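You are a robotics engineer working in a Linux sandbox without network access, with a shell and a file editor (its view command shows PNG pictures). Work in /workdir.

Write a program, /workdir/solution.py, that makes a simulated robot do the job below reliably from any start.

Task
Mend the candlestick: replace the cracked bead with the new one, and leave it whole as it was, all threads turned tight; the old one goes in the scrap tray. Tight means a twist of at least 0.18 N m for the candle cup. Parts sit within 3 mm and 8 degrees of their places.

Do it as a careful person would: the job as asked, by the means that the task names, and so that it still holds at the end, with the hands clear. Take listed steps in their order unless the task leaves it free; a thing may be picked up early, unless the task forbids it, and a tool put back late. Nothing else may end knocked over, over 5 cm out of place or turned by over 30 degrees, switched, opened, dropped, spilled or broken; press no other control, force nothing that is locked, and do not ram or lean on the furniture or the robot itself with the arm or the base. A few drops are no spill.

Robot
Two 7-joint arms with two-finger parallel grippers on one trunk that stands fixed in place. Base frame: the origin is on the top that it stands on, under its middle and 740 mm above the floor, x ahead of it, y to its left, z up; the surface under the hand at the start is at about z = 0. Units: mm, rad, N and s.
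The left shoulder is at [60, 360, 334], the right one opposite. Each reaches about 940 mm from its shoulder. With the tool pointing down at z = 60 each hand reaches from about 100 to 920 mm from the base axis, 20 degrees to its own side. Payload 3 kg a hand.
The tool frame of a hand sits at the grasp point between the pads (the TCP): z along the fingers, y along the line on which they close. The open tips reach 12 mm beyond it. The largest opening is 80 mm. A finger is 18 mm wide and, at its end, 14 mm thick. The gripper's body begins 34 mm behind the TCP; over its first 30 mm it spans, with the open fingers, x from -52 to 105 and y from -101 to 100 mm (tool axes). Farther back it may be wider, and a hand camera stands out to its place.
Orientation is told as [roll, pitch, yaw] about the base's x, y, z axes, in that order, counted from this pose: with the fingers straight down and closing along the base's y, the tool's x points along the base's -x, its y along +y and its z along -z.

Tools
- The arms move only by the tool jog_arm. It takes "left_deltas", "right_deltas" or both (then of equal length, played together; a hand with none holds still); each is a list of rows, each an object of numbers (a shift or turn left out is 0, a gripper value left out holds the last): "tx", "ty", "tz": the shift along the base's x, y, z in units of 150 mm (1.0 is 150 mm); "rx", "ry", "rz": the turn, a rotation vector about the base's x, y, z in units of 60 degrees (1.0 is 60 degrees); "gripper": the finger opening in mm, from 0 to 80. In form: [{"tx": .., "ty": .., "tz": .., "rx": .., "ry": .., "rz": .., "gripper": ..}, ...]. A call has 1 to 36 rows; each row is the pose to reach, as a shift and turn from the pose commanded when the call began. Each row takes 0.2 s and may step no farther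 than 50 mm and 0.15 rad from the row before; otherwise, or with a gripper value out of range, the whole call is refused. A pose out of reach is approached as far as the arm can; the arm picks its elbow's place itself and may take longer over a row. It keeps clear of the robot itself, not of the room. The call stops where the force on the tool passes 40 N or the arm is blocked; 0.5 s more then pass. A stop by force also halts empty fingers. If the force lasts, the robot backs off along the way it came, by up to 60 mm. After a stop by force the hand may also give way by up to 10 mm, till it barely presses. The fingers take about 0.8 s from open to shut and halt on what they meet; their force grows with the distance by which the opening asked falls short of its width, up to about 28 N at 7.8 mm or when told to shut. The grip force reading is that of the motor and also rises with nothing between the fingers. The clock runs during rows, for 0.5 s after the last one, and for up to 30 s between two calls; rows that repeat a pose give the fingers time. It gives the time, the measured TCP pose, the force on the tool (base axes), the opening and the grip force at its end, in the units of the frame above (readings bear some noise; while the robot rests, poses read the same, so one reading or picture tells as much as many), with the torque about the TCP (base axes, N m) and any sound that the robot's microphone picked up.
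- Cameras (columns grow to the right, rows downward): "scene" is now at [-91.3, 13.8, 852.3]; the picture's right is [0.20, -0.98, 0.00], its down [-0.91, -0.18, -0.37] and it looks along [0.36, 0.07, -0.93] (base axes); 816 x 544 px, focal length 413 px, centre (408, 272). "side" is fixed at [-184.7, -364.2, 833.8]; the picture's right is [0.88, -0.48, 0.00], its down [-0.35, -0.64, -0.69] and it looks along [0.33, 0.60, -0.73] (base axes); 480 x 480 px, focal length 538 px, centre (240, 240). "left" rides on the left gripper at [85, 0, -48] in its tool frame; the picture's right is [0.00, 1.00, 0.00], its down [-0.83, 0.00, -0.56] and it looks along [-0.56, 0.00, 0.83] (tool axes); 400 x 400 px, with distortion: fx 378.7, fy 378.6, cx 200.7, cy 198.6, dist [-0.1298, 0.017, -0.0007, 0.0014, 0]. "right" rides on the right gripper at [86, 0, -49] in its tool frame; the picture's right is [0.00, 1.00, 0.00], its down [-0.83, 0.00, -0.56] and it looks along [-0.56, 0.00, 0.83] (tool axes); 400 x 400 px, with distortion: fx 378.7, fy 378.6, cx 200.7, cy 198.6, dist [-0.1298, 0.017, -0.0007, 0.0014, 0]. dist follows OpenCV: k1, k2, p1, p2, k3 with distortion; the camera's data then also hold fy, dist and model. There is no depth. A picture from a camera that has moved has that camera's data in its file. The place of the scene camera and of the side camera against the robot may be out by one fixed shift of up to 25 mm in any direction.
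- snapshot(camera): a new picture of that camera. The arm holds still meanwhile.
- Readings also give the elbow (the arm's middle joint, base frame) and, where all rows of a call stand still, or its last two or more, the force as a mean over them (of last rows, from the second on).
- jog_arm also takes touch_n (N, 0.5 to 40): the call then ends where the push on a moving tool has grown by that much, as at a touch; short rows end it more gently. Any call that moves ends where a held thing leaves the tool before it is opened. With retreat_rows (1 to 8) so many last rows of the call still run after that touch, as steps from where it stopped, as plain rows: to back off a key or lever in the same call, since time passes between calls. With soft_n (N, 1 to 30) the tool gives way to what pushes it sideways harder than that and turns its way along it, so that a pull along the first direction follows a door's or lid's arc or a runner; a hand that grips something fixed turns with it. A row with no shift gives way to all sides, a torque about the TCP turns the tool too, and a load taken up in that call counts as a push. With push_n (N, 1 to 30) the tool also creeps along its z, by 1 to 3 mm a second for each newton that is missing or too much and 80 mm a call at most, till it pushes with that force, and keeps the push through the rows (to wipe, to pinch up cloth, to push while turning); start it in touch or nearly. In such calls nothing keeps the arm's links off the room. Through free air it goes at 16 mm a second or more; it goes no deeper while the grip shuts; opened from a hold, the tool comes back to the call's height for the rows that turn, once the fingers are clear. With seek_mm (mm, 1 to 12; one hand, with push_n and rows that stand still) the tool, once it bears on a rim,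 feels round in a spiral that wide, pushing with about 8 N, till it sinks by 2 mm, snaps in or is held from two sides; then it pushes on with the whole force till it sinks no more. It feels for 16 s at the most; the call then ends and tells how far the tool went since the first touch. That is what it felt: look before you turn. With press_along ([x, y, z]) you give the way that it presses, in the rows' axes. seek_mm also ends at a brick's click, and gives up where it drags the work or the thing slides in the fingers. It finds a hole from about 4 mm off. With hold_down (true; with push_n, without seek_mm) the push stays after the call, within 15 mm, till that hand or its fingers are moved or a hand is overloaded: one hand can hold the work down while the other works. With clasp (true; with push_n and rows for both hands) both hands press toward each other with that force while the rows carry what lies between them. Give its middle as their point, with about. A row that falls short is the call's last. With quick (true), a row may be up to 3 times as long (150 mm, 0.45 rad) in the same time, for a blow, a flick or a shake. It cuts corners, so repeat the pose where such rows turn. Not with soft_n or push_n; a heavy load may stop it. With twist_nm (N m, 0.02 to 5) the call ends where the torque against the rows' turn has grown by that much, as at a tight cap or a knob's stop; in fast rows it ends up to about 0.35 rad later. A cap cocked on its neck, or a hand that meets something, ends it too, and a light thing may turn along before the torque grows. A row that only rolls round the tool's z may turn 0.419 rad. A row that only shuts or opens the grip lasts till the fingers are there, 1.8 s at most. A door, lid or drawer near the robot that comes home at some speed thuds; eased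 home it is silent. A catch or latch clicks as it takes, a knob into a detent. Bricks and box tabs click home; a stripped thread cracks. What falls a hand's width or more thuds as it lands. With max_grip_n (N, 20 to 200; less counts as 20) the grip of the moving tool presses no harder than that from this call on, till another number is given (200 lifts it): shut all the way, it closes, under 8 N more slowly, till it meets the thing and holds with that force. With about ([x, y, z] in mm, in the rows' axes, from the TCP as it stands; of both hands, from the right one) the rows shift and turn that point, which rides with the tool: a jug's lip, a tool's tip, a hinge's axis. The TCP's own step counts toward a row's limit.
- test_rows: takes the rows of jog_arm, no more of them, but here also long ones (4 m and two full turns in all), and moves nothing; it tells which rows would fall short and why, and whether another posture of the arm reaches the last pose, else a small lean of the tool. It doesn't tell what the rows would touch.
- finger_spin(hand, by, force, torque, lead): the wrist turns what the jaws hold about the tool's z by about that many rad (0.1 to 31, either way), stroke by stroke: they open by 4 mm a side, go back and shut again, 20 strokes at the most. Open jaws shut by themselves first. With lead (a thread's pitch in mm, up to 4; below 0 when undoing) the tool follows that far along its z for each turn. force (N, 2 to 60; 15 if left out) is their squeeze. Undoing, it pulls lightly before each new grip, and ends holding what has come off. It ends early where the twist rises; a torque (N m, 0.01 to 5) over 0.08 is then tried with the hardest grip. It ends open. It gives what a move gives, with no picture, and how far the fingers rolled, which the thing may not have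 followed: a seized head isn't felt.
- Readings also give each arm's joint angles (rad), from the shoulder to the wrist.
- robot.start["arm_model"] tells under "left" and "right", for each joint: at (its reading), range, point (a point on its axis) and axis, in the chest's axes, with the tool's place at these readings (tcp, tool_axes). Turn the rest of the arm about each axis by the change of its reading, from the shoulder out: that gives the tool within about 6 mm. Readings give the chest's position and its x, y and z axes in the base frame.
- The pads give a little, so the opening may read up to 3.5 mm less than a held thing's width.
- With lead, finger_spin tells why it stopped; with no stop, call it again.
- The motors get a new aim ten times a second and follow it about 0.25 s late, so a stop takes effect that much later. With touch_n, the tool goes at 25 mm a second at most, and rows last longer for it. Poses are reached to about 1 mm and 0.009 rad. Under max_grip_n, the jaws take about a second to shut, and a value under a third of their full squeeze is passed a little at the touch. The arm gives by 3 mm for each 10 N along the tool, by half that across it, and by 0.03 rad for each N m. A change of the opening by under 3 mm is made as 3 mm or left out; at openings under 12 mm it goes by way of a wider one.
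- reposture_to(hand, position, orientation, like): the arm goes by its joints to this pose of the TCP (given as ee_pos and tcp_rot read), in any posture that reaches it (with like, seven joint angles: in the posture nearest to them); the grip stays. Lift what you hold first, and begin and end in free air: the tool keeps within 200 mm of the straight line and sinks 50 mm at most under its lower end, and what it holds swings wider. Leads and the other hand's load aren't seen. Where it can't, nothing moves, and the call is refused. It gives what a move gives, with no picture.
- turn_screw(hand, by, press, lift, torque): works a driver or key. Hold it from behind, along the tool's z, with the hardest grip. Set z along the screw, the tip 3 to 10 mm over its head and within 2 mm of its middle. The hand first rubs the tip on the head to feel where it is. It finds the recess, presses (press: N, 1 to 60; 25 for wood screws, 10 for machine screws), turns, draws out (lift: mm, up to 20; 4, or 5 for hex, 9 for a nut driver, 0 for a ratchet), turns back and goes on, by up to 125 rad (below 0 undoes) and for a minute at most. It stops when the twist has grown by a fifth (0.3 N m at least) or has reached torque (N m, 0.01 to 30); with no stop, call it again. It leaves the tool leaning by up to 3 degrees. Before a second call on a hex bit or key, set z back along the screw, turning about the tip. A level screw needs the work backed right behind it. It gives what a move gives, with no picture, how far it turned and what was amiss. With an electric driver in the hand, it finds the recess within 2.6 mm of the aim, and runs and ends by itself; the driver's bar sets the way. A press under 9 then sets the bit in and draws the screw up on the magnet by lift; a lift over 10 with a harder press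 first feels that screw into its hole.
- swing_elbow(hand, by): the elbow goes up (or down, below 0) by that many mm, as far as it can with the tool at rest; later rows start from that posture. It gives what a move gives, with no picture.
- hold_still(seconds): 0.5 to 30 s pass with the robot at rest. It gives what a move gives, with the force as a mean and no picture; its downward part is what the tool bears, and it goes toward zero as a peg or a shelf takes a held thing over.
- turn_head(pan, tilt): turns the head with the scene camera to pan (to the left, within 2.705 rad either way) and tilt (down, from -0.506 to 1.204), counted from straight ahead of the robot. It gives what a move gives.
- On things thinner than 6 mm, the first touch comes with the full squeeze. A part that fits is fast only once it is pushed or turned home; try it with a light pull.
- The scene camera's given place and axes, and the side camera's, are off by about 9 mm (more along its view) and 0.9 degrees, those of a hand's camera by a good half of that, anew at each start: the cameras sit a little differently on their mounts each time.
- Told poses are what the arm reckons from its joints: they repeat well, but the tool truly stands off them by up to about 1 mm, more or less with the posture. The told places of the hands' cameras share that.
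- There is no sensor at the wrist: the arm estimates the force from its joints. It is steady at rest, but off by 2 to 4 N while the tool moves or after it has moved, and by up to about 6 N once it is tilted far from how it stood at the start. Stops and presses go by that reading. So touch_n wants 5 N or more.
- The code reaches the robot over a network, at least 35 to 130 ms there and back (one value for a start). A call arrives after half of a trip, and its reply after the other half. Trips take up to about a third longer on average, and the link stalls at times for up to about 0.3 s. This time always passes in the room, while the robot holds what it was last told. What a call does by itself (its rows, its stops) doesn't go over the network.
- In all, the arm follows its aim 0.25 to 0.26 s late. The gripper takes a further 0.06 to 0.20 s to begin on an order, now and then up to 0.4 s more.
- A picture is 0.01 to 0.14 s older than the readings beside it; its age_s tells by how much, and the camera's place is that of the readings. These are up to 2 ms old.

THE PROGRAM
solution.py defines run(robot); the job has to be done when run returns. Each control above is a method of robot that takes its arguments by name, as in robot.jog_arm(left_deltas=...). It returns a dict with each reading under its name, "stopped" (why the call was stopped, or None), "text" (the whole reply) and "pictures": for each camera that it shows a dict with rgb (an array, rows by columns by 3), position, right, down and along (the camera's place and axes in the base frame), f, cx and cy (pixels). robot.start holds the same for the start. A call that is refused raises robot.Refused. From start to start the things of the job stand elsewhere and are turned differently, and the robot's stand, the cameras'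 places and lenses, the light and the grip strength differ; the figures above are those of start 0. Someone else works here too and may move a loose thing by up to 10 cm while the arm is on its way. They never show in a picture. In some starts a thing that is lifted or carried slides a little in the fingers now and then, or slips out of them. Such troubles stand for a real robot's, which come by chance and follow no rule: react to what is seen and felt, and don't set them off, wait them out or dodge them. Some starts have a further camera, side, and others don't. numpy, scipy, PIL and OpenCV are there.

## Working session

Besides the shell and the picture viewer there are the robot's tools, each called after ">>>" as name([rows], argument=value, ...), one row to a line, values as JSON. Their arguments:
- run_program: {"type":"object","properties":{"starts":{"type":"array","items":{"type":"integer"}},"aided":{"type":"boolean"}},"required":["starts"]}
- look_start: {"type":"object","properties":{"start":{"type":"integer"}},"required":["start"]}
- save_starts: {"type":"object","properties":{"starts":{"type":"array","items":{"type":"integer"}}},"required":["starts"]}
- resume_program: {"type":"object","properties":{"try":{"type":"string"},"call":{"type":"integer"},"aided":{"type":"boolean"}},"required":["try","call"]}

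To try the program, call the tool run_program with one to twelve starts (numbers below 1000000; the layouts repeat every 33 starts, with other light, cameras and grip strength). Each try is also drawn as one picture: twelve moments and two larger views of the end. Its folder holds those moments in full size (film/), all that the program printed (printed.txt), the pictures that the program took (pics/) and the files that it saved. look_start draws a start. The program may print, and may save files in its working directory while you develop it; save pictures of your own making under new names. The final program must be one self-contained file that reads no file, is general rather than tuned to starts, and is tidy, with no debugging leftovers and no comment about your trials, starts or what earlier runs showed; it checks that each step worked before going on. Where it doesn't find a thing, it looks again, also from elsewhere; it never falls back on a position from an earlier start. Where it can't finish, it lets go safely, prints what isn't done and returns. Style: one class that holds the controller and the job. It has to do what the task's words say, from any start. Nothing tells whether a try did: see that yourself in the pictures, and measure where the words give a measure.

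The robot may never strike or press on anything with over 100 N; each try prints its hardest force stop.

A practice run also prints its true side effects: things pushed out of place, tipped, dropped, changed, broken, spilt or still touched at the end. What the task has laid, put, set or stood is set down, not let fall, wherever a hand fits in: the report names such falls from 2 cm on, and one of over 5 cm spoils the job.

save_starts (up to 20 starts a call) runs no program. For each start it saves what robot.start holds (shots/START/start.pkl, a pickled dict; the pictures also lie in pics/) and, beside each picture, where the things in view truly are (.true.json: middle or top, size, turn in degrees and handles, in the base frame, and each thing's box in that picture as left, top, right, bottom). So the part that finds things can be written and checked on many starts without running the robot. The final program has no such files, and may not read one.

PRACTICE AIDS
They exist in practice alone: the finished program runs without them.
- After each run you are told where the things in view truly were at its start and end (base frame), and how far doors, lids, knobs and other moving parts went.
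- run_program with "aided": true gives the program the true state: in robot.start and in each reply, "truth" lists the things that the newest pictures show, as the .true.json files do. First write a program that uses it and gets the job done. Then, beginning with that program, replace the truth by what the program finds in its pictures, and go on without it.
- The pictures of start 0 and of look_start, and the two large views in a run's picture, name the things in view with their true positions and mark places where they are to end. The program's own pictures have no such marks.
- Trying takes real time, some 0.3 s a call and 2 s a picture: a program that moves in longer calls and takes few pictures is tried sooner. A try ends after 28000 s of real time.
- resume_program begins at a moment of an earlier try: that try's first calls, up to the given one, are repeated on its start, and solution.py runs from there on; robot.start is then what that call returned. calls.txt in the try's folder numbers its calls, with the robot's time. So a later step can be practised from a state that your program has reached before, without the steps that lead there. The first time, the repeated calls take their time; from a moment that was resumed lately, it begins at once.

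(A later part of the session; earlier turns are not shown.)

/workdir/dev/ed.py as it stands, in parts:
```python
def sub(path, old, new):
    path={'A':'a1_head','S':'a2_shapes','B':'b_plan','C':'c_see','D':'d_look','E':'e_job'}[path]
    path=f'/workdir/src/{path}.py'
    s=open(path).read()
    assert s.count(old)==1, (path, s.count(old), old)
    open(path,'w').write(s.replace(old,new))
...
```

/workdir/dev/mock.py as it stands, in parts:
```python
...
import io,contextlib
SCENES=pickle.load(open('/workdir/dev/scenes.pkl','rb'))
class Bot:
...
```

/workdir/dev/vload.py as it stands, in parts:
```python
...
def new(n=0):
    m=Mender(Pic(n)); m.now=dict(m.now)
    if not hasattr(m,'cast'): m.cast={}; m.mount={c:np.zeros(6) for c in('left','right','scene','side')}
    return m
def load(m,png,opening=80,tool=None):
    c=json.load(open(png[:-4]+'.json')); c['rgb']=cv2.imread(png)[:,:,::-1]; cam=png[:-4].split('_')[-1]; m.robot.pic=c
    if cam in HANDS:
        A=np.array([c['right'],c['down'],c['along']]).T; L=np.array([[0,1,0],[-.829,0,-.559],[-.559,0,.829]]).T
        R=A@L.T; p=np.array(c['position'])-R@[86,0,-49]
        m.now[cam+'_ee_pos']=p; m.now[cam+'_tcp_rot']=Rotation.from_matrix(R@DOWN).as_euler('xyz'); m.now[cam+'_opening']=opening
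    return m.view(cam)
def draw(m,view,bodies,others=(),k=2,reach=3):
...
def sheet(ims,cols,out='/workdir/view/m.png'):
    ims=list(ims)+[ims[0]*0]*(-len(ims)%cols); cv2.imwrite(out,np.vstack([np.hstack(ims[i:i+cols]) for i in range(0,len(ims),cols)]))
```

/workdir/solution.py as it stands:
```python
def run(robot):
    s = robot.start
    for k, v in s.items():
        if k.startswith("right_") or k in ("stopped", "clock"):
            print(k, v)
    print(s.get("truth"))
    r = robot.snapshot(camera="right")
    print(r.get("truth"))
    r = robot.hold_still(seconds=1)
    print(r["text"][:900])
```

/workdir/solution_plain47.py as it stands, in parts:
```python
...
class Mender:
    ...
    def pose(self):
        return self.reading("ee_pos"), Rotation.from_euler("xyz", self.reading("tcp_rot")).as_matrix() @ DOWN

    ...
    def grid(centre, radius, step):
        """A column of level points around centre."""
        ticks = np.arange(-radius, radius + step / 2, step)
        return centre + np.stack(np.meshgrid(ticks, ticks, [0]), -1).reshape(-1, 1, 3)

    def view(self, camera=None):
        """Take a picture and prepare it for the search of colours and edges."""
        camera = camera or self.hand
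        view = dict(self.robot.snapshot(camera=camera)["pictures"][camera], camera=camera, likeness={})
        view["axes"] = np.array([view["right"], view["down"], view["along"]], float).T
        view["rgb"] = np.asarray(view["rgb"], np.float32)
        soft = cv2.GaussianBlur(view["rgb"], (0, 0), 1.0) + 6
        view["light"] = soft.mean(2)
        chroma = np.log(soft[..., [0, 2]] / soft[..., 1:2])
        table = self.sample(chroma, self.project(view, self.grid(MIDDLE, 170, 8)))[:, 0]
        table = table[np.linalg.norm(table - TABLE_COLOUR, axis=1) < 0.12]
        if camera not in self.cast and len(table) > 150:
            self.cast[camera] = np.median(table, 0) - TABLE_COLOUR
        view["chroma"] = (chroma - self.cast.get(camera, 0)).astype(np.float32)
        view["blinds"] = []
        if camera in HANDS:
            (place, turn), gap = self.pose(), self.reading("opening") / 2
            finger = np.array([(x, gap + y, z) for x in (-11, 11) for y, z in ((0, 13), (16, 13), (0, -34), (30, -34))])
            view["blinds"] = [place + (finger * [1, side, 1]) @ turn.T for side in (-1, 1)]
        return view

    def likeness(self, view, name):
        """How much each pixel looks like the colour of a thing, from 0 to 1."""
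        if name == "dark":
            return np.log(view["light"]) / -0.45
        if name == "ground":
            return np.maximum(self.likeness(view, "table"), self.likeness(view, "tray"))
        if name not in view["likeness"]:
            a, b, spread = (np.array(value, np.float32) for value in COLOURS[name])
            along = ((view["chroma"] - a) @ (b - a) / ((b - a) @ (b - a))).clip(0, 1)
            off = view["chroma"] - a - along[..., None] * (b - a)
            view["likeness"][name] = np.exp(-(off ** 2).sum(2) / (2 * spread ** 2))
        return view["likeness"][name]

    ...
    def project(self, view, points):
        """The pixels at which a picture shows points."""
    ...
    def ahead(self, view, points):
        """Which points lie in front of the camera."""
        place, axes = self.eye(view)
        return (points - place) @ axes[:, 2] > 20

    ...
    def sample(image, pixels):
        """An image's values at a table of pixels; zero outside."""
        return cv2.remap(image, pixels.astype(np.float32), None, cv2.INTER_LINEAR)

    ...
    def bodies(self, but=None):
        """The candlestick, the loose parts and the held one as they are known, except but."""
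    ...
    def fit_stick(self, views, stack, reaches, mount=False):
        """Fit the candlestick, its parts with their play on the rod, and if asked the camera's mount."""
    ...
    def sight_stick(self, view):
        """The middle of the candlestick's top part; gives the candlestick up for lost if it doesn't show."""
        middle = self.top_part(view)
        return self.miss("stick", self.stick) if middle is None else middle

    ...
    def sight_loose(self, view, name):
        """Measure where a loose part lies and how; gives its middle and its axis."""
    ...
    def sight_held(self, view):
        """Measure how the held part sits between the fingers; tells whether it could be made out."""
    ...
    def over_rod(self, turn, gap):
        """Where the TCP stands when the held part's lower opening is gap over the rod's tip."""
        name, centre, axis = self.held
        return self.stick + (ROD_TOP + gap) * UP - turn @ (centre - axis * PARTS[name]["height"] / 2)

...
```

>>> resume_program(try="047_start202", call=269, aided=true)

```text
start 202: the program ran to its end; ended at 424 s after 2 calls; force stops 0; side effects: cs cup is still touched; picture: runs/048_start202/film.png
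truly, at the start (base frame, mm): candlestick foot middle [184.0, 111.0, 81.0], turned -17.0 degrees; large bead middle [184.0, 111.0, 51.0], turned -17.0 degrees; bead middle [155.0, -8.0, 18.0], turned 24.0 degrees; flat bead middle [184.0, 111.0, 117.0], turned -17.0 degrees; small bead middle [184.0, 111.0, 140.0], turned -17.0 degrees; candle cup middle [184.0, 111.0, 173.0], turned -17.0 degrees; cracked bead middle [184.0, 111.0, 90.0], turned -17.0 degrees; scrap tray top [154.0, -183.0, 4.0], turned 67.0 degrees; candlestick leaflet middle [403.0, 108.0, 133.0], turned -102.0 degrees
truly, at the end (base frame, mm): candlestick foot middle [185.0, 111.0, 81.0], turned -16.0 degrees; large bead middle [185.0, 111.0, 51.0], turned -16.0 degrees; bead middle [185.0, 111.0, 90.0], turned 144.0 degrees; flat bead middle [185.0, 111.0, 118.0], turned -2.0 degrees; small bead middle [185.0, 111.0, 140.0], turned -26.0 degrees; candle cup middle [188.0, 109.0, 181.0], turned -164.0 degrees; cracked bead middle [152.0, -183.0, 22.0], turned -77.0 degrees; scrap tray top [154.0, -183.0, 4.0], turned 67.0 degrees; candlestick leaflet middle [403.0, 108.0, 133.0], turned -102.0 degrees; scrap tray middle [154.0, -183.0, 12.0], turned 67.0 degrees
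0], 'size': [114.0, 94.0], 'yaw': 67.0}, {'name': 'candlestick leaflet', 'centre': [403.0, 108.0, 133.0], 'size': [420.0, 193.0, 265.0], 'yaw': -102.0, 'tilt': 0, 'foot_top_z': [0.0, 265.0]}, {'name': 'scrap tray', 'centre': [154.0, -183.0, 12.0], 'size': [120.0, 100.0, 24.0], 'yaw': 67.0, 'tilt': 0, 'foot_top_z': [0.0, 24.0]}]
[{'name': 'candlestick foot', 'centre': [185.0, 111.0, 81.0], 'size': [103.0, 103.0, 162.0], 'yaw': -16.0, 'tilt': 0, 'foot_top_z': [0.0, 162.0]}, {'name': 'large bead', 'centre': [185.0, 111.0, 51.0], 'size': [46.0, 46.0, 42.0], 'yaw': -16.0, 'tilt': 0, 'foot_top_z': [30.0, 72.0]}, {'name': 'bead', 'centre': [185.0, 111.0, 90.0], 'size': [40.0, 40.0, 36.0], 'yaw': 144.0, 'tilt': 0, 'foot_top_z': [72.0, 108.0]}, {'name': 'flat bead', 'centre': [185.0, 111.0, 118.0], 'size': [44.0, 44.0, 19.0], 'yaw': -2.0, 'tilt': 0, 'foot_top_z': [108.0, 127.0]}, {'name': 'small bead', 'centre': [185.0, 111.0, 140.0], 'size': [34.0, 34.0, 26.0], 'yaw': -26.0, 'tilt': 0, 'foot_top_z': [127.0, 153.0]}, {'name': 'candle cup', 'centre': [188.0, 109.0, 182.0], 'size': [36.0, 36.0, 40.0], 'yaw': -164.0, 'tilt': 0, 'foot_top_z': [161.0, 202.0]}, {'name': 'cracked bead', 'centre': [152.0, -183.0, 22.0], 'size': [40.0, 40.0, 36.0], 'yaw': -77.0, 'tilt': 0, 'foot_top_z': [4.0, 40.0]}, {'name': 'scrap tray', 'top': [154.0, -183.0, 4.0], 'size': [114.0, 94.0], 'yaw': 67.0}, {'name': 'candlestick leaflet', 'centre': [403.0, 108.0, 133.0], 'size': [420.0, 193.0, 265.0], 'yaw': -102.0, 'tilt': 0, 'foot_top_z': [0.0, 265.0]}, {'name': 'scrap tray', 'centre': [154.0, -183.0, 12.0], 'size': [120.0, 100.0, 24.0], 'yaw': 67.0, 'tilt': 0, 'foot_top_z': [0.0, 24.0]}]
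clock: 424.3
left_ee_pos: [284.3, 518.0, 311.0]
left_tcp_rot: [-0.499, 1.162, 0.166]
left_contact_force: [-1.7, -1.2, -0.3]
left_mean force: [-1.67, -1.17, -0.24]
left_moment: [0.35, 0.15, 0.28]
left_opening: 80.1
left_grip_force: 0.0
left_joint angles: [1.049, -0.176, -1.679, 2.246, 0.003, 2.084, -0.012]
left_elbow: [99.1, 457.0, 644.1]
right_ee_pos: [187.3, 110.2, 187.5]
right_tcp_rot: [-0.007, 0.0, 2.347]
right_contact_force: [1.8, -6.4, 25.1]
right_mean force: [1.96, -6.64, 25.31]
right_moment: [-0.1, 0.03, 0.01]
right_opening: 29.7
right_grip_force: 27.1
right_joint angles: [1.368, 0.045, -0.061, 2.433, -0.002, 0.656, -1.04]
right_elbow: [84.1, -266.1, 645.9]
chest position: [0.2, -0.0, 334.3]
chest axes: [[1.0, 0.0, 0.0001], [0.0, 1.0, 0.0001], [-0.0001, -0.0001, 1.0]]
head pan, tilt: [-0.002, 1.199]
```

>>> resume_program(try="047_start202", call=254, aided=true)

```text
start 202: the program ran to its end; ended at 406 s after 2 calls; force stops 0; side effects: cs cup is still touched; picture: runs/049_start202/film.png
truly, at the start (base frame, mm): candlestick foot middle [184.0, 111.0, 81.0], turned -17.0 degrees; large bead middle [184.0, 111.0, 51.0], turned -17.0 degrees; bead middle [155.0, -8.0, 18.0], turned 24.0 degrees; flat bead middle [184.0, 111.0, 117.0], turned -17.0 degrees; small bead middle [184.0, 111.0, 140.0], turned -17.0 degrees; candle cup middle [184.0, 111.0, 173.0], turned -17.0 degrees; cracked bead middle [184.0, 111.0, 90.0], turned -17.0 degrees; scrap tray top [154.0, -183.0, 4.0], turned 67.0 degrees; candlestick leaflet middle [403.0, 108.0, 133.0], turned -102.0 degrees
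truly, at the end (base frame, mm): candlestick foot middle [185.0, 111.0, 81.0], turned -16.0 degrees; large bead middle [185.0, 111.0, 51.0], turned -16.0 degrees; bead middle [185.0, 111.0, 90.0], turned 144.0 degrees; flat bead middle [185.0, 111.0, 118.0], turned -2.0 degrees; small bead middle [185.0, 111.0, 140.0], turned -26.0 degrees; candle cup middle [201.0, 137.0, 192.0], turned 121.0 degrees; cracked bead middle [152.0, -183.0, 22.0], turned -77.0 degrees; scrap tray top [154.0, -183.0, 4.0], turned 67.0 degrees; candlestick leaflet middle [403.0, 108.0, 133.0], turned -102.0 degrees; scrap tray middle [154.0, -183.0, 12.0], turned 67.0 degrees
154.0, -183.0, 4.0], 'size': [114.0, 94.0], 'yaw': 67.0}, {'name': 'candlestick leaflet', 'centre': [403.0, 108.0, 133.0], 'size': [420.0, 193.0, 265.0], 'yaw': -102.0, 'tilt': 0, 'foot_top_z': [0.0, 265.0]}, {'name': 'scrap tray', 'centre': [154.0, -183.0, 12.0], 'size': [120.0, 100.0, 24.0], 'yaw': 67.0, 'tilt': 0, 'foot_top_z': [0.0, 24.0]}]
[{'name': 'candlestick foot', 'centre': [185.0, 111.0, 81.0], 'size': [103.0, 103.0, 162.0], 'yaw': -16.0, 'tilt': 0, 'foot_top_z': [0.0, 162.0]}, {'name': 'large bead', 'centre': [185.0, 111.0, 51.0], 'size': [46.0, 46.0, 42.0], 'yaw': -16.0, 'tilt': 0, 'foot_top_z': [30.0, 72.0]}, {'name': 'bead', 'centre': [185.0, 111.0, 90.0], 'size': [40.0, 40.0, 36.0], 'yaw': 144.0, 'tilt': 0, 'foot_top_z': [72.0, 108.0]}, {'name': 'flat bead', 'centre': [185.0, 111.0, 118.0], 'size': [44.0, 44.0, 19.0], 'yaw': -2.0, 'tilt': 0, 'foot_top_z': [108.0, 127.0]}, {'name': 'small bead', 'centre': [185.0, 111.0, 140.0], 'size': [34.0, 34.0, 26.0], 'yaw': -26.0, 'tilt': 0, 'foot_top_z': [127.0, 153.0]}, {'name': 'candle cup', 'centre': [201.0, 137.0, 192.0], 'size': [36.0, 36.0, 40.0], 'yaw': 121.0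, 'tilt': 0, 'foot_top_z': [172.0, 212.0]}, {'name': 'cracked bead', 'centre': [152.0, -183.0, 22.0], 'size': [40.0, 40.0, 36.0], 'yaw': -77.0, 'tilt': 0, 'foot_top_z': [4.0, 40.0]}, {'name': 'scrap tray', 'top': [154.0, -183.0, 4.0], 'size': [114.0, 94.0], 'yaw': 67.0}, {'name': 'candlestick leaflet', 'centre': [403.0, 108.0, 133.0], 'size': [420.0, 193.0, 265.0], 'yaw': -102.0, 'tilt': 0, 'foot_top_z': [0.0, 265.0]}, {'name': 'scrap tray', 'centre': [154.0, -183.0, 12.0], 'size': [120.0, 100.0, 24.0], 'yaw': 67.0, 'tilt': 0, 'foot_top_z': [0.0, 24.0]}]
clock: 405.8
left_ee_pos: [284.3, 518.1, 310.8]
left_tcp_rot: [-0.499, 1.162, 0.166]
left_contact_force: [-1.8, -1.3, -0.3]
left_mean force: [-1.82, -1.28, -0.31]
left_moment: [0.38, 0.12, 0.27]
left_opening: 80.1
left_grip_force: 0.0
left_joint angles: [1.049, -0.176, -1.679, 2.246, 0.003, 2.084, -0.014]
left_elbow: [99.2, 457.2, 644.0]
right_ee_pos: [201.4, 138.5, 198.0]
right_tcp_rot: [0.0, 0.0, 1.049]
right_contact_force: [-0.5, 2.6, -1.2]
right_mean force: [-0.41, 2.77, -1.19]
right_moment: [-0.31, 0.16, -0.04]
right_opening: 29.7
right_grip_force: 27.1
right_joint angles: [1.452, 0.106, -0.157, 2.318, 0.024, 0.719, 0.229]
right_elbow: [86.2, -248.1, 639.9]
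chest position: [0.2, -0.0, 334.3]
chest axes: [[1.0, 0.0, 0.0], [0.0, 1.0, 0.0], [0.0, 0.0, 1.0]]
head pan, tilt: [-0.002, 1.199]
```

```bash
cd /workdir; cat > dev/r202.py <<'EOF'
from vload import *
np.set_printoptions(precision=2,suppress=True)
P='/workdir/runs/047_start202/pics/%03d_right.png'
m=new(0); m.hand='right'; m.stick=np.array([184.,111,0])
vs=[load(m,P%k) for k in (16,18,21,25)]
for _ in range(3):
    b,s=m.fit_stick(vs,m.stack,(24,14,8,4,2.5),mount=True); m.stick=b[0][1]
print(m.stick,m.mount['right'],s)
ims=[]
# parking of the cup
for k in (126,132):
    m.held=('cup',np.array([0,0,6.]),np.array([0,0,-1.]))
    v=load(m,P%k,29.7); print(k,m.sight_held(v),m.held)
m.held=None
m.stack=list(MENDED[:4]); 
v=load(m,P%286,48); print('tool',m.pose()[0],Rotation.from_matrix(m.pose()[1]@DOWN).as_euler('xyz'))
p,t=m.pose(); m.loose={'cup':(p+t@[0,0,66],UP)}
c,a=m.sight_loose(v,'cup'); print('loose',c,a); ims.append(draw(m,v,m.bodies(),k=2)); m.loose={}
held=('cup',np.array([0,0,6.]),np.array([0,0,-1.]))
for k in (295,304):
    v=load(m,P%k,29.7); m.held=held
    print(k,m.sight_held(v),m.held); held=m.held
    print(m.sight_stick(v),m.stick, m.pose()[0], m.over_rod(m.pose()[1],0))
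    ims.append(draw(m,dict(v,blinds=[]),m.bodies(),k=2))
sheet(ims,2)
EOF
cd dev; python3 r202.py
```

```text
[184.6  110.29   0.  ] [ 0.63  1.7   3.61  0.01  0.   -0.  ] [0.82 0.99 1.   0.98 0.99 0.97]
126 True ('cup', array([ 0.3 , -0.03,  6.43]), array([-0., -0., -1.]))
132 True ('cup', array([ 0.21, -0.05,  6.53]), array([-0.,  0., -1.]))
tool [240.85 240.64  86.77] [-0.   -0.    0.26]
loose [240.83 240.42  20.  ] [-0. -0.  1.]
295 True ('cup', array([0.32, 0.  , 7.13]), array([-0., -0., -1.]))
[186.32 111.   140.  ] [185.92 110.99   0.  ] [202.49 138.49 199.27] [186.04 111.22 189.13]
304 True ('cup', array([0.25, 0.01, 7.18]), array([-0.,  0., -1.]))
[185.55 110.75 140.  ] [185.64 110.68   0.  ] [164.78 130.89 200.94] [185.47 110.82 189.18]
```

```bash
cd /workdir; cat > dev/exact.py <<'EOF'
from vload import *
np.set_printoptions(precision=2,suppress=True)
def mount_of(png,pos,rot):
    c=json.load(open(png[:-4]+'.json')); R=Rotation.from_euler('xyz',rot).as_matrix()@DOWN
    A=np.array([c['right'],c['down'],c['along']]).T
    return R.T@(np.array(c['position'])-pos), R.T@A
def xload(m,png,mt,opening=80):
    c=json.load(open(png[:-4]+'.json')); c['rgb']=cv2.imread(png)[:,:,::-1]; cam=png[:-4].split('_')[-1]; m.robot.pic=c
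    A=np.array([c['right'],c['down'],c['along']]).T
    R=Rotation.from_matrix(A@mt[1].T).as_matrix(); p=np.array(c['position'])-R@mt[0]
    m.now[cam+'_ee_pos']=p; m.now[cam+'_tcp_rot']=Rotation.from_matrix(R@DOWN).as_euler('xyz'); m.now[cam+'_opening']=opening
    return m.view(cam)
EOF
cat > dev/r202.py <<'EOF'
from exact import *
P='/workdir/runs/047_start202/pics/%03d_right.png'
mt=mount_of(P%295,np.array([201.4,138.5,198.0]),[0,0,1.049]); print(mt)
m=new(0); m.hand='right'; m.stick=np.array([184.,111,0])
vs=[xload(m,P%k,mt) for k in (16,18,21,25)]
for _ in range(3):
    b,s=m.fit_stick(vs,m.stack,(24,14,8,4,2.5),mount=True); m.stick=b[0][1]
print(m.stick,m.mount['right'][:3],m.mount['right'][3:]*1000,s)
ims=[]
for k in (126,132):
    m.held=('cup',np.array([0,0,6.]),np.array([0,0,-1.]))
    v=xload(m,P%k,mt,29.7); print(k,m.sight_held(v),m.held)
m.held=None
m.stack=list(MENDED[:4]); 
v=xload(m,P%286,mt,48); print('tool',m.pose()[0],Rotation.from_matrix(m.pose()[1]@DOWN).as_euler('xyz'))
p,t=m.pose(); m.loose={'cup':(p+t@[0,0,66],UP)}
c,a=m.sight_loose(v,'cup'); print('loose',c,a); m.loose={}
for h0 in ([0,0,6.],[0.3,0,5.6],[-.3,0,6.3]):
  held=('cup',np.array(h0),np.array([0,0,-1.]))
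  for k in (295,304):
    v=xload(m,P%k,mt,29.7); m.held=held
    print(k,m.sight_held(v),m.held); held=m.held
    print(m.sight_stick(v),m.stick, m.pose()[0], m.over_rod(m.pose()[1],0))
    ims.append(draw(m,dict(v,blinds=[]),m.bodies(),k=2))
sheet(ims[:2],2)
EOF
cd dev; python3 r202.py
```

```text
(array([ 85.54,  -1.08, -50.1 ]), array([[ 0.  , -0.83, -0.56],
       [ 1.  ,  0.  ,  0.  ],
       [ 0.  , -0.56,  0.83]]))
[184.6  110.29   0.  ] [0.63 1.7  3.61] [12.75  0.55 -3.03] [0.82 0.99 1.   0.98 0.99 0.97]
126 True ('cup', array([-0.54, -0.99,  5.45]), array([-0., -0., -1.]))
132 True ('cup', array([-0.68, -0.99,  5.59]), array([-0.,  0., -1.]))
tool [240.09 241.42  85.5 ] [-0.   -0.    0.25]
loose [240.83 240.42  20.  ] [-0. -0.  1.]
295 True ('cup', array([-2.51, -1.11,  8.19]), array([-0., -0., -1.]))
[186.32 111.   140.  ] [185.92 110.99   0.  ] [201.4 138.5 198. ] [183.7  109.37 190.19]
304 True ('cup', array([-2.72, -0.92,  8.38]), array([-0., -0., -1.]))
[185.55 110.75 140.  ] [185.64 110.68   0.  ] [164.49 129.85 199.67] [186.87 108.09 190.38]
295 True ('cup', array([-0.23, -0.94,  5.85]), array([-0.,  0., -1.]))
[186.32 111.   140.  ] [185.92 110.99   0.  ] [201.4 138.5 198. ] [184.99 111.26 187.85]
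304 True ('cup', array([-0.31, -0.94,  5.92]), array([-0.,  0., -1.]))
[185.55 110.75 140.  ] [185.64 110.68   0.  ] [164.49 129.85 199.67] [185.17 109.79 187.92]
295 True ('cup', array([-2.69, -1.12,  8.38]), array([-0., -0., -1.]))
[186.32 111.01 140.  ] [185.92 110.99   0.  ] [201.4 138.5 198. ] [183.61 109.21 190.38]
304 True ('cup', array([-2.82, -0.92,  8.48]), array([-0., -0., -1.]))
[185.55 110.75 140.  ] [185.64 110.68   0.  ] [164.49 129.85 199.67] [186.94 108.03 190.48]
```

View /workdir/view/m.png

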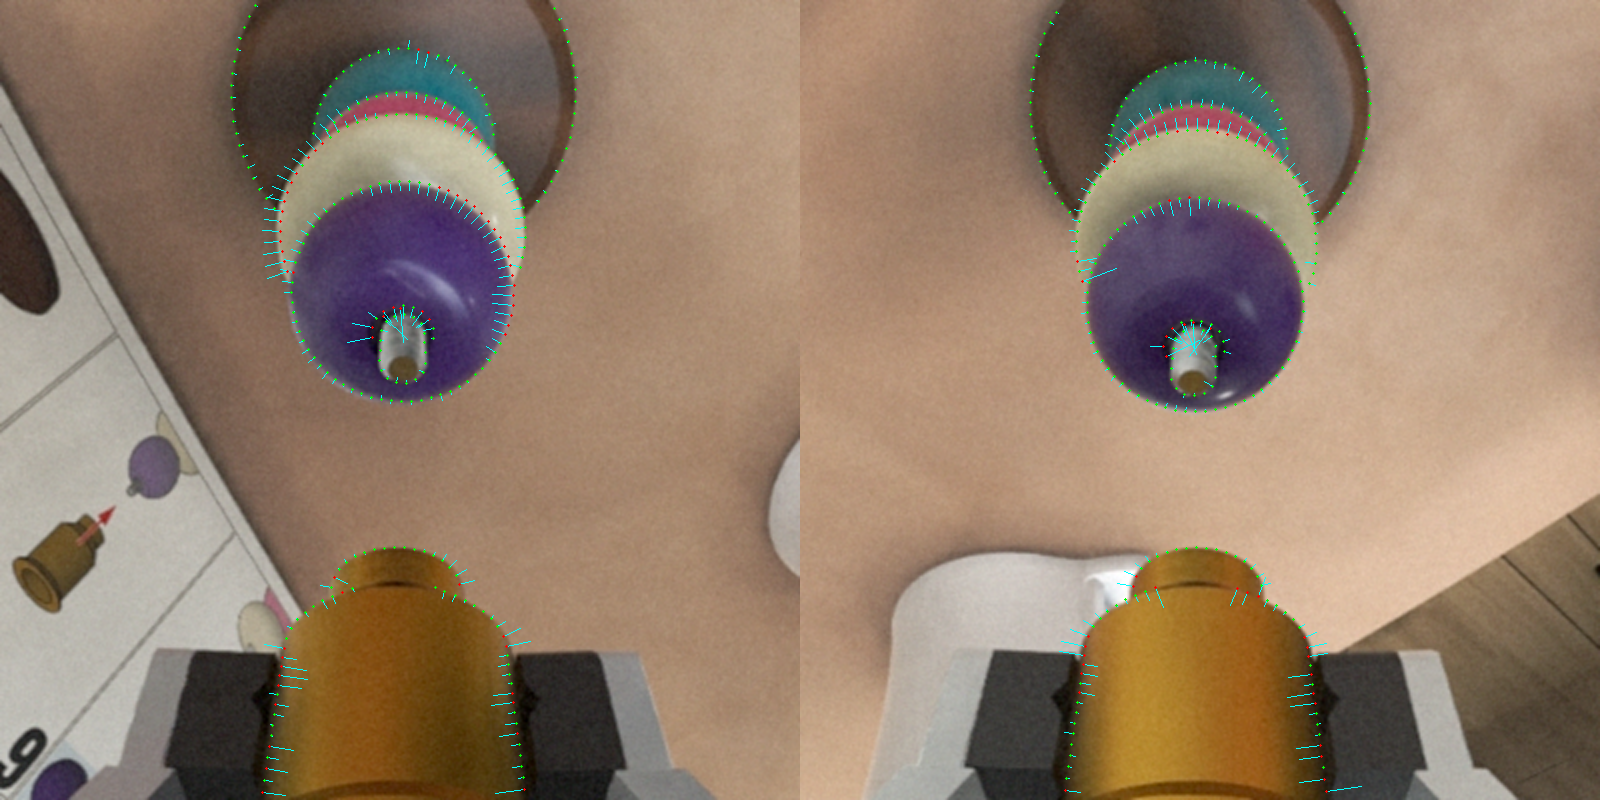

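```bash
cd /workdir; cat src/*.py > solution.py; cat dev/held.py; cat dev/log.py; cat dev/ed.py; ls runs | sed 's/_start.*//' | uniq -c | tail -22 | tr '\n' ' '; ls runs/*/data.pkl | wc -l; nproc
```

```text
from vload import *
TRUE = {"new": "bead", "cracked": "cracked bead", "flat": "flat bead", "small": "small bead", "cup": "candle cup"}
def collect():
    out=[]
    for d in sorted(glob.glob('/workdir/runs/0[23]*/data.pkl')):
        run=d.split('/')[-2]
        if int(run[:3])<26: continue
        try: recs=pickle.load(open(d,'rb'))
        except Exception: continue
        log=open(d[:-8]+'log.txt').read().split('\n') if os.path.exists(d[:-8]+'log.txt') else []
        for i,l in enumerate(log):
            if l.startswith('   held') and '(old)' not in l and 'true [' in l:
                k=[int(x.split('picture')[1].split()[0]) for x in log[max(0,i-8):i] if '] picture' in x]
                if k and recs[k[-1]-1]['held']:
                    r=recs[k[-1]-1]; r['run']=run; r['k']=k[-1]; out.append(r)
    pickle.dump(out,open('/tmp/held.pkl','wb')); print(len(out))
M0=None
def one(r):
    global M0
    M0=M0 or new(0); m=M0; m.now=r['now']; m.hand=r['hand']; m.held=r['held']; m.mount=r['mount']; m.cast=dict(r['cast']); m.robot.pic=r['pic']; m.stick=r['stick']; m.stack=list(r['stack']); m.loose={}
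    return m,m.view(r['cam'])
def job(i):
    r=R[i]; m,v=one(r); name=m.held[0]; p,T=m.pose(); prior=p+T@m.held[1]; ok=m.sight_held(v)
    t=r['truth'][TRUE[name]]; tc=np.array(t['centre'],float)
    est=p+T@m.held[1]; u=T[:,0]*[1,1,0]; u/=np.linalg.norm(u); B=np.array([u,np.cross(UP,u),UP])
    return name,ok,B@(est-tc),B@(prior-tc),math.degrees(math.acos(min(1,(T@m.held[2])[2])))-(t.get('tilt') or 0)
def evaluate(show=12):
    from multiprocessing import Pool
    global R
    R=pickle.load(open('/tmp/held.pkl','rb'))
    res=Pool(2).map(job,range(len(R)),8)
    for name in TRUE:
        E=np.array([e for n,ok,e,p,t in res if n==name]); Pr=np.array([p for n,ok,e,p,t in res if n==name]); ok=np.array([ok for n,ok,e,p,t in res if n==name])
        lat=np.hypot(E[:,0],E[:,1]); tl=np.array([t for n,ok,e,p,t in res if n==name])
        print(f'{name:8s} n={len(E)} fail={(~ok).sum()} med={np.median(E,0).round(2)} mad={(1.48*np.median(abs(E-np.median(E,0)),0)).round(2)} lat>1.5:{(lat>1.5).sum()} >2:{(lat>2).sum()} |z|>2.5:{(abs(E[:,2])>2.5).sum()} tilt>4:{(abs(tl)>4).sum()} | prior med={np.median(Pr,0).round(2)} lat>1.5:{(np.hypot(Pr[:,0],Pr[:,1])>1.5).sum()} z>2.5:{(abs(Pr[:,2])>2.5).sum()}')
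    order=sorted(range(len(R)),key=lambda i:-np.linalg.norm(res[i][2]*[1,1,.4]))
    for i in order[:show]: print(i,R[i]['run'],R[i]['k'],res[i][0],res[i][1],res[i][2].round(1),res[i][3].round(1),round(res[i][4]))
    return res
if __name__=='__main__':
    if sys.argv[1:]==['collect']: collect()
    t0=time.time(); evaluate(20); print(time.time()-t0)


import pickle, time, traceback
VERBOSE = False
TRUE = {"new": "bead", "cracked": "cracked bead", "flat": "flat bead", "small": "small bead", "cup": "candle cup", "large": "large bead", "stick": "candlestick foot", "tray": "scrap tray"}
class Spy:
    def __init__(s, robot):
        s.r = robot; s.start = robot.start; s.Refused = robot.Refused; s.truth = {}; s.n = 0; s.pics = 0; s.recs = []; s.ms = []; s.errs = []; s.m = None; s.clock = 0; s.note(robot.start)
    def note(s, rep):
        s.clock = rep.get("clock", s.clock)
        for t in rep.get("truth", ()): s.truth[t["name"]] = t
        s.fresh = {t["name"] for t in rep.get("truth", ())}
    def __getattr__(s, name):
        def call(**k):
            s.n += 1
            try: rep = getattr(s.r, name)(**k)
            except s.Refused as e:
                print(f"      [{s.n}] {name} REFUSED {e}"); raise
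            s.note(rep); h = s.m.hand; s.ms.append(rep.get(h + '_moment', [0, 0, 0])[2])
            if name == "snapshot":
                s.pics += 1; m = s.m
                p = dict(rep["pictures"][k["camera"]])
                s.recs.append(dict(n=s.n, cam=k["camera"], pic=p, now={a: b for a, b in m.now.items() if a not in ("pictures", "arm_model")}, truth=dict(s.truth), hand=h, held=m.held, stack=list(m.stack), stick=m.stick, loose=dict(m.loose), tray=m.tray, mount={a: b.copy() for a, b in m.mount.items()}, cast=dict(m.cast)))
                print(f"      [{s.n}] picture {s.pics} {k['camera']}")
            elif VERBOSE or rep.get("stopped") or "sound" in rep.get("text", "") or "push_n" in k or "touch_n" in k or name == "hold_still":
                extra = {a: b for a, b in k.items() if not a.endswith("deltas") and a not in ("like", "position", "orientation")}
                snd = [l for l in rep.get("text", "").split("\n") if "sound" in l]
                print(f"      [{s.n}] {name} {extra} p{rep[h + '_ee_pos']} yaw {rep[h + '_tcp_rot'][2]:.2f} F{rep[h + '_contact_force']} M{rep[h + '_moment']} op {rep[h + '_opening']} {rep[h + '_joint angles'] if VERBOSE or 'push_n' in k or rep.get('stopped') else ''} {str(rep.get('stopped'))[:110]} {snd or ''}" + (" foot " + s.show("stick") + " cup " + s.show("cup") if "push_n" in k else ""))
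            return rep
        return call
    def show(s, name):
        t = s.truth.get(TRUE[name])
        return "?" if not t else f"{[int(v) for v in t.get('centre') or t.get('top')]} y{t['yaw']:.0f} t{t.get('tilt')}" + ("" if TRUE[name] in s.fresh else " (old)")
def brief(v):
    if isinstance(v, (tuple, list)): return "(" + ", ".join(brief(x) for x in v) + ")"
    if isinstance(v, np.ndarray): return str(np.round(v, 2).tolist()) if v.size < 12 else "array"
    if isinstance(v, dict): return "view"
    return f"{v:.2f}" if isinstance(v, float) else str(v)
def wrap(name, top):
    f = getattr(Mender, name)
    def g(m, *a, **k):
        s = m.robot
        if top: print(f"[{s.n}] t={s.clock:.0f} cpu={time.process_time():.0f} {name} {brief(a)} {m.hand}")
        if name == "hop": was = m.joints()
        r = f(m, *a, **k)
        if name == "slide" and not r: s.errs.append(m.pose()[0] - a[0])
        if name == "hop" and (not r or abs(m.chain(m.joints())[0] - m.chain(a[0])[0]).max() > 12): print(f"      hop {r} from {brief(was)} to {brief(a[0])} got {brief(m.joints()) if r else ''} room {m.rooms(a[0], m.obstacles())[2:].min():.0f} {m.arm_room(a[0], m.obstacles()):.0f}")
        if name == "fit": print(f"      fit {np.round(r[0], 2).tolist()} support {np.round(r[1], 2).tolist()}") if len(r[0]) > 5 else None
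        elif name == "locate": print(f"      locate {a[1]} {brief(r)} true {s.show(a[1]) if a[1] in TRUE else ''}")
        elif name == "sight_stick": print(f"   stick {brief(m.stick)} top {brief(r)} true {s.show('stick')} {s.show(m.stack[-1])}")
        elif name == "sight_loose": print(f"   loose {a[1]} {brief(r)} true {s.show(a[1])}")
        elif name == "sight_held":
            p, R = m.pose(); print(f"   held {r} {brief(m.held)} world {brief(p + R @ m.held[1])} tilt {math.degrees(math.acos(min(1, (R @ m.held[2])[2]))):.1f} true {s.show(m.held[0])}")
        elif name == "seize": print(f"   seized {brief(m.held)} op {m.reading('opening')} grip {m.reading('grip_force')} true {s.show(a[0])} foot {s.show('stick')}")
        elif name == "enter": print(f"   entered row {r} q {brief(m.joints())} p {brief(m.pose()[0])} t={s.clock:.0f}")
        elif name == "calibrate": print("   mount", np.round(m.mount[m.hand], 4).tolist(), "stick", brief(m.stick), "true", s.show("stick"), "tray", brief(m.tray), s.show("tray"), "new", brief(m.loose.get("new")), s.show("new"))
        elif name == "reach" and not r: print(f"   reach {r} {brief(m.pose()[0] - a[0])}")
        elif name == "tighten": print(f"   wound {m.wound:.2f} twists {brief(m.twists)} M {s.ms[-3:]} rel {(s.truth['candle cup']['yaw'] - s.truth['candlestick foot']['yaw']) % 360 if s.truth else ''}")
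        elif name == "handicap": print("   handicap", a[0], brief(r))
        elif name == "route" and len(r) != 1: print("      route", len(r))
        return r
    setattr(Mender, name, g)
for _n in ("survey", "search", "calibrate", "scrap", "thread", "park", "unscrew", "take_bead", "pick", "tighten", "lifts_stick", "stand_by"): wrap(_n, True)
for _n in ("fit", "locate", "sight_stick", "sight_loose", "sight_held", "seize", "enter", "handicap", "route", "reach", "hop", "slide"): wrap(_n, False)
def run(robot):
    import contextlib, collections
    with open("log.txt", "w") as f, contextlib.redirect_stdout(f): run_logged(robot)
    lines = open("log.txt").read().split("\n")
    for k, n in collections.Counter(l for l in lines if l.startswith(("Trouble", "Not done", "The candle", "Traceback"))).items(): print(n, k[:90])
def run_logged(robot):
    spy = Spy(robot); m = spy.m = Mender(spy)
    try:
        if "prepare" in globals(): prepare(m)
        m.run()
    except Exception: traceback.print_exc(file=__import__("sys").stdout)
    finally:
        print("slide errors", np.percentile(abs(np.array(spy.errs + [np.zeros(3)])), [68, 95], axis=0).round(2).tolist())
        print("END t", spy.clock, "calls", spy.n, "pics", spy.pics, {k: spy.show(k) for k in TRUE}); pickle.dump(spy.recs, open("data.pkl", "wb"))
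def sub(path, old, new):
    path={'A':'a1_head','S':'a2_shapes','B':'b_plan','C':'c_see','D':'d_look','E':'e_job'}[path]
    path=f'/workdir/src/{path}.py'
    s=open(path).read()
    assert s.count(old)==1, (path, s.count(old), old)
    open(path,'w').write(s.replace(old,new))
def between(path, a, b, new):
    path={'A':'a1_head','S':'a2_shapes','B':'b_plan','C':'c_see','D':'d_look','E':'e_job'}[path]
    path=f'/workdir/src/{path}.py'
    s=open(path).read(); i=s.index(a); j=s.index(b,i) if b else len(s)
    open(path,'w').write(s[:i]+new+s[j:])
     12 028      10 029      12 030       2 031       1 032       8 033      12 034       8 035      12 036       3 037       1 038       1 039       1 040       1 041       1 042      12 043      12 044      12 045       5 046      12 047       1 048       1 049 148
2
```

```bash
cd /workdir; cat > dev/cast2.py <<'EOF'
from vload import *
from multiprocessing import Pool
np.set_printoptions(precision=3,suppress=True)
def one(run):
    out=[]
    for cam in ('scene','left','right'):
        fs=[f for f in sorted(glob.glob(run+f'/pics/*_{cam}.png')) if '000_' not in f]
        if len(fs)<(1 if cam=='scene' else 8): continue
        m=new(0); m.cast={cam:0}; ts=[]
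        for f in fs[:1] if cam=='scene' else fs[:4]+fs[4::4][:8]:
            v=load(m,f); g=m.grid(MIDDLE,170,8)
            t=m.sample(v['chroma'],m.project(v,g))[:,0]; ok=t.any(1)&m.ahead(v,g[:,0]); ts.append(t[ok])
        out.append((run.split('/')[-1],cam,ts))
    return out
runs={r.split('start')[1]:r for r in sorted(glob.glob('/workdir/runs/0[2-4]*_start*')) if len(glob.glob(r+'/pics/*png'))>20}
with Pool(4) as p: res=sum(p.map(one,list(runs.values())),[])
pickle.dump(res,open('/workdir/exp/cast.pkl','wb')); print(len(res))
EOF
cd dev; time python3 cast2.py
cat > cast3.py <<'EOF'
import pickle,numpy as np
np.set_printoptions(precision=3,suppress=True)
res=pickle.load(open('/workdir/exp/cast.pkl','rb')); T=np.array([0.265,-0.225])
def old(t):
    t=t[np.linalg.norm(t-T,axis=1)<.12]; return np.median(t,0)-T if len(t)>150 else None
def new(t,rad=(0.3,0.12,0.12)):
    c=T
    for r in rad:
        n=t[np.linalg.norm(t-c,axis=1)<r]
        if len(n)<=150: return None
        c=np.median(n,0)
    return c-T
for name,f in (('old',old),('new',new),('new2',lambda t:new(t,(.25,.1))),('new3',lambda t:new(t,(.2,.15,.1)))):
    errs=[]
    for run,cam,ts in res:
        ref=new(np.concatenate(ts),(.3,.12,.08,.08))
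        e=next((c for c in map(f,ts) if c is not None),np.zeros(2))
        errs.append((np.linalg.norm(e-ref).round(3),run,cam,ref,e))
    errs.sort(key=lambda r:-r[0]); print(name,np.percentile([e[0] for e in errs],[50,90,99]))
    for e in errs[:5]: print('  ',e)
big=sorted(((np.linalg.norm(new(np.concatenate(ts))).round(3),run,cam) for run,cam,ts in res),reverse=True)[:10]; print(big)
EOF
python3 cast3.py
```

```text
258
old [0.002 0.021 0.044]
   (np.float64(0.175), '047_start203', 'scene', array([ 0.128, -0.119]), array([0., 0.]))
   (np.float64(0.048), '026_start8', 'right', array([-0.092,  0.041]), array([-0.052,  0.014]))
   (np.float64(0.045), '034_start115', 'right', array([-0.007,  0.027]), array([-0.045,  0.05 ]))
   (np.float64(0.044), '045_start163', 'right', array([ 0.042, -0.033]), array([ 0.005, -0.011]))
   (np.float64(0.043), '026_start9', 'right', array([ 0.014, -0.045]), array([-0.008, -0.008]))
new [0.003 0.022 0.043]
   (np.float64(0.047), '034_start115', 'right', array([-0.007,  0.027]), array([-0.047,  0.051]))
   (np.float64(0.045), '044_start148', 'right', array([-0.016,  0.016]), array([-0.054,  0.039]))
   (np.float64(0.043), '026_start9', 'right', array([ 0.014, -0.045]), array([-0.008, -0.008]))
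   (np.float64(0.043), '045_start163', 'right', array([ 0.042, -0.033]), array([ 0.005, -0.011]))
   (np.float64(0.041), '026_start16', 'right', array([0.004, 0.012]), array([-0.021,  0.043]))
new2 [0.003 0.021 0.043]
   (np.float64(0.047), '034_start115', 'right', array([-0.007,  0.027]), array([-0.047,  0.05 ]))
   (np.float64(0.045), '044_start148', 'right', array([-0.016,  0.016]), array([-0.054,  0.039]))
   (np.float64(0.043), '026_start9', 'right', array([ 0.014, -0.045]), array([-0.008, -0.008]))
   (np.float64(0.043), '045_start163', 'right', array([ 0.042, -0.033]), array([ 0.005, -0.011]))
   (np.float64(0.04), '026_start16', 'right', array([0.004, 0.012]), array([-0.021,  0.043]))
new3 [0.003 0.021 0.043]
   (np.float64(0.047), '034_start115', 'right', array([-0.007,  0.027]), array([-0.047,  0.05 ]))
   (np.float64(0.045), '044_start148', 'right', array([-0.016,  0.016]), array([-0.054,  0.039]))
   (np.float64(0.043), '026_start9', 'right', array([ 0.014, -0.045]), array([-0.008, -0.008]))
   (np.float64(0.043), '045_start163', 'right', array([ 0.042, -0.033]), array([ 0.005, -0.011]))
   (np.float64(0.04), '026_start16', 'right', array([0.004, 0.012]), array([-0.021,  0.043]))
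[(np.float64(0.175), '047_start203', 'scene'), (np.float64(0.123), '043_start139', 'right'), (np.float64(0.109), '034_start118', 'scene'), (np.float64(0.101), '034_start119', 'right'), (np.float64(0.101), '026_start8', 'right'), (np.float64(0.093), '044_start152', 'scene'), (np.float64(0.091), '027_start2', 'left'), (np.float64(0.088), '035_start64', 'right'), (np.float64(0.087), '044_start159', 'left'), (np.float64(0.085), '034_start120', 'right')]
real	0m10.700s
user	0m18.640s
sys	0m0.:00s
```

```bash
cd /workdir; cp -r src src_ctx10; cat > /tmp/e.py <<'EOF'
import sys; sys.path.insert(0,'/workdir/dev')
from ed import *
sub('C','''        table = self.sample(chroma, self.project(view, self.grid(MIDDLE, 170, 8)))[:, 0]
        table = table[np.linalg.norm(table - TABLE_COLOUR, axis=1) < 0.12]
        if camera not in self.cast and len(table) > 150:
            self.cast[camera] = np.median(table, 0) - TABLE_COLOUR
''','''        if camera not in self.cast:
            self.learn_cast(camera, self.sample(chroma, self.project(view, self.grid(MIDDLE, 170, 8)))[:, 0])
''')
sub('C','''    def likeness(self, view, name):''','''    def learn_cast(self, camera, colours):
        """Tell a camera's colour cast from colours that are mostly the table's; zeros stand for those unseen."""
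        table, colours = TABLE_COLOUR, colours[colours.any(1)]
        for spread in (0.3, 0.12, 0.12):
            alike = colours[np.linalg.norm(colours - table, axis=1) < spread]
            if len(alike) < 150:
                return
            table = np.median(alike, 0)
        self.cast[camera] = table - TABLE_COLOUR

    def likeness(self, view, name):''')
EOF
python3 /tmp/e.py; sed -i "s#runs/0\[23\]\*/data#runs/0[234]*/data#" dev/held.py; cd dev; time python3 held.py collect
```

```text
1110
new      n=190 fail=0 med=[-0.25 -0.12  0.63] mad=[0.57 0.52 0.45] lat>1.5:5 >2:1 |z|>2.5:1 tilt>4:20 | prior med=[-0.05 -0.12  0.11] lat>1.5:7 z>2.5:5
cracked  n=106 fail=0 med=[-0.09 -0.12  0.57] mad=[0.62 0.66 0.65] lat>1.5:1 >2:0 |z|>2.5:0 tilt>4:5 | prior med=[-0.03 -0.08 -0.09] lat>1.5:6 z>2.5:3
flat     n=271 fail=0 med=[-0.33 -0.02  0.38] mad=[0.54 0.5  0.6 ] lat>1.5:11 >2:0 |z|>2.5:0 tilt>4:11 | prior med=[-0.08  0.01  0.  ] lat>1.5:10 z>2.5:1
small    n=261 fail=0 med=[-0.33 -0.02  0.57] mad=[0.54 0.6  0.74] lat>1.5:12 >2:3 |z|>2.5:11 tilt>4:21 | prior med=[-0.03  0.    0.09] lat>1.5:7 z>2.5:9
cup      n=282 fail=5 med=[0.17 0.07 0.84] mad=[0.81 0.62 0.9 ] lat>1.5:36 >2:13 |z|>2.5:4 tilt>4:8 | prior med=[0.01 0.07 0.4 ] lat>1.5:24 z>2.5:19
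190 027_start14 81 cup False [  1.3  -1.2 -12.8] [  1.3  -1.2 -12.8] -39
429 029_start35 78 cup True [ 5.  -0.4  0.2] [5.5 0.  5.4] 19
751 043_start123 18 small True [ -1.9   0.6 -10.2] [-0.   0.5 -0.5] 9
247 027_start19 265 cup True [3.6 0.6 4.1] [5.6 0.9 0.1] -4
191 027_start14 89 cup True [ 3.9 -0.2  1.4] [ 4.4 -0.4  2.2] -17
433 029_start35 105 cup True [ 3.6 -0.6  2. ] [ 3.6 -0.5  2.5] -32
431 029_start35 98 cup True [3.5 0.3 2.3] [2.6 0.7 2.7] -2
42 026_start18 179 cup True [3.2 0.8 1.3] [ 3.1 -0.2 -0.1] 0
32 026_start18 27 cup True [ 2.7 -1.1  2.2] [ 2.1 -0.9  2.5] 0
783 043_start135 37 cup True [-2.5 -0.7 -2. ] [-1.5 -0.4 -0.5] 0
192 027_start14 95 cup False [0.1 0.9 5.5] [0.1 0.9 5.5] -40
352 028_start18 46 small True [-0.7  2.2  0.4] [-0.8  1.4  0.9] -4
505 033_start45 44 cup True [ 0.6  2.2 -0. ] [-0.3  0.1 -1. ] -3
741 037_start129 38 cup True [-2.2  0.3 -1.4] [-1.4  0.5 -0.3] 0
38 026_start18 73 new True [1.3 1.6 2.4] [ 1.3  1.2 -1.4] -24
75 026_start2 47 cup True [2.  0.1 2.1] [2.2 0.3 1.7] 0
697 035_start55 15 cup True [ 1.7 -1.1  1.9] [ 0.2 -0.1  0.8] 0
35 026_start18 37 cracked True [1.9 0.2 2.3] [ 0.6 -0.4  0.6] -1
347 028_start18 31 small True [-1.5  1.4  0.3] [-0.7  1.2  0.2] 0
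37 026_start18 72 new True [-0.6  1.9  1.3] [ 0.2  2.1 -2.8] -24
436.1646101474762
real	7m20.934s
user	13m55.075s
sys	0m2.228s
```

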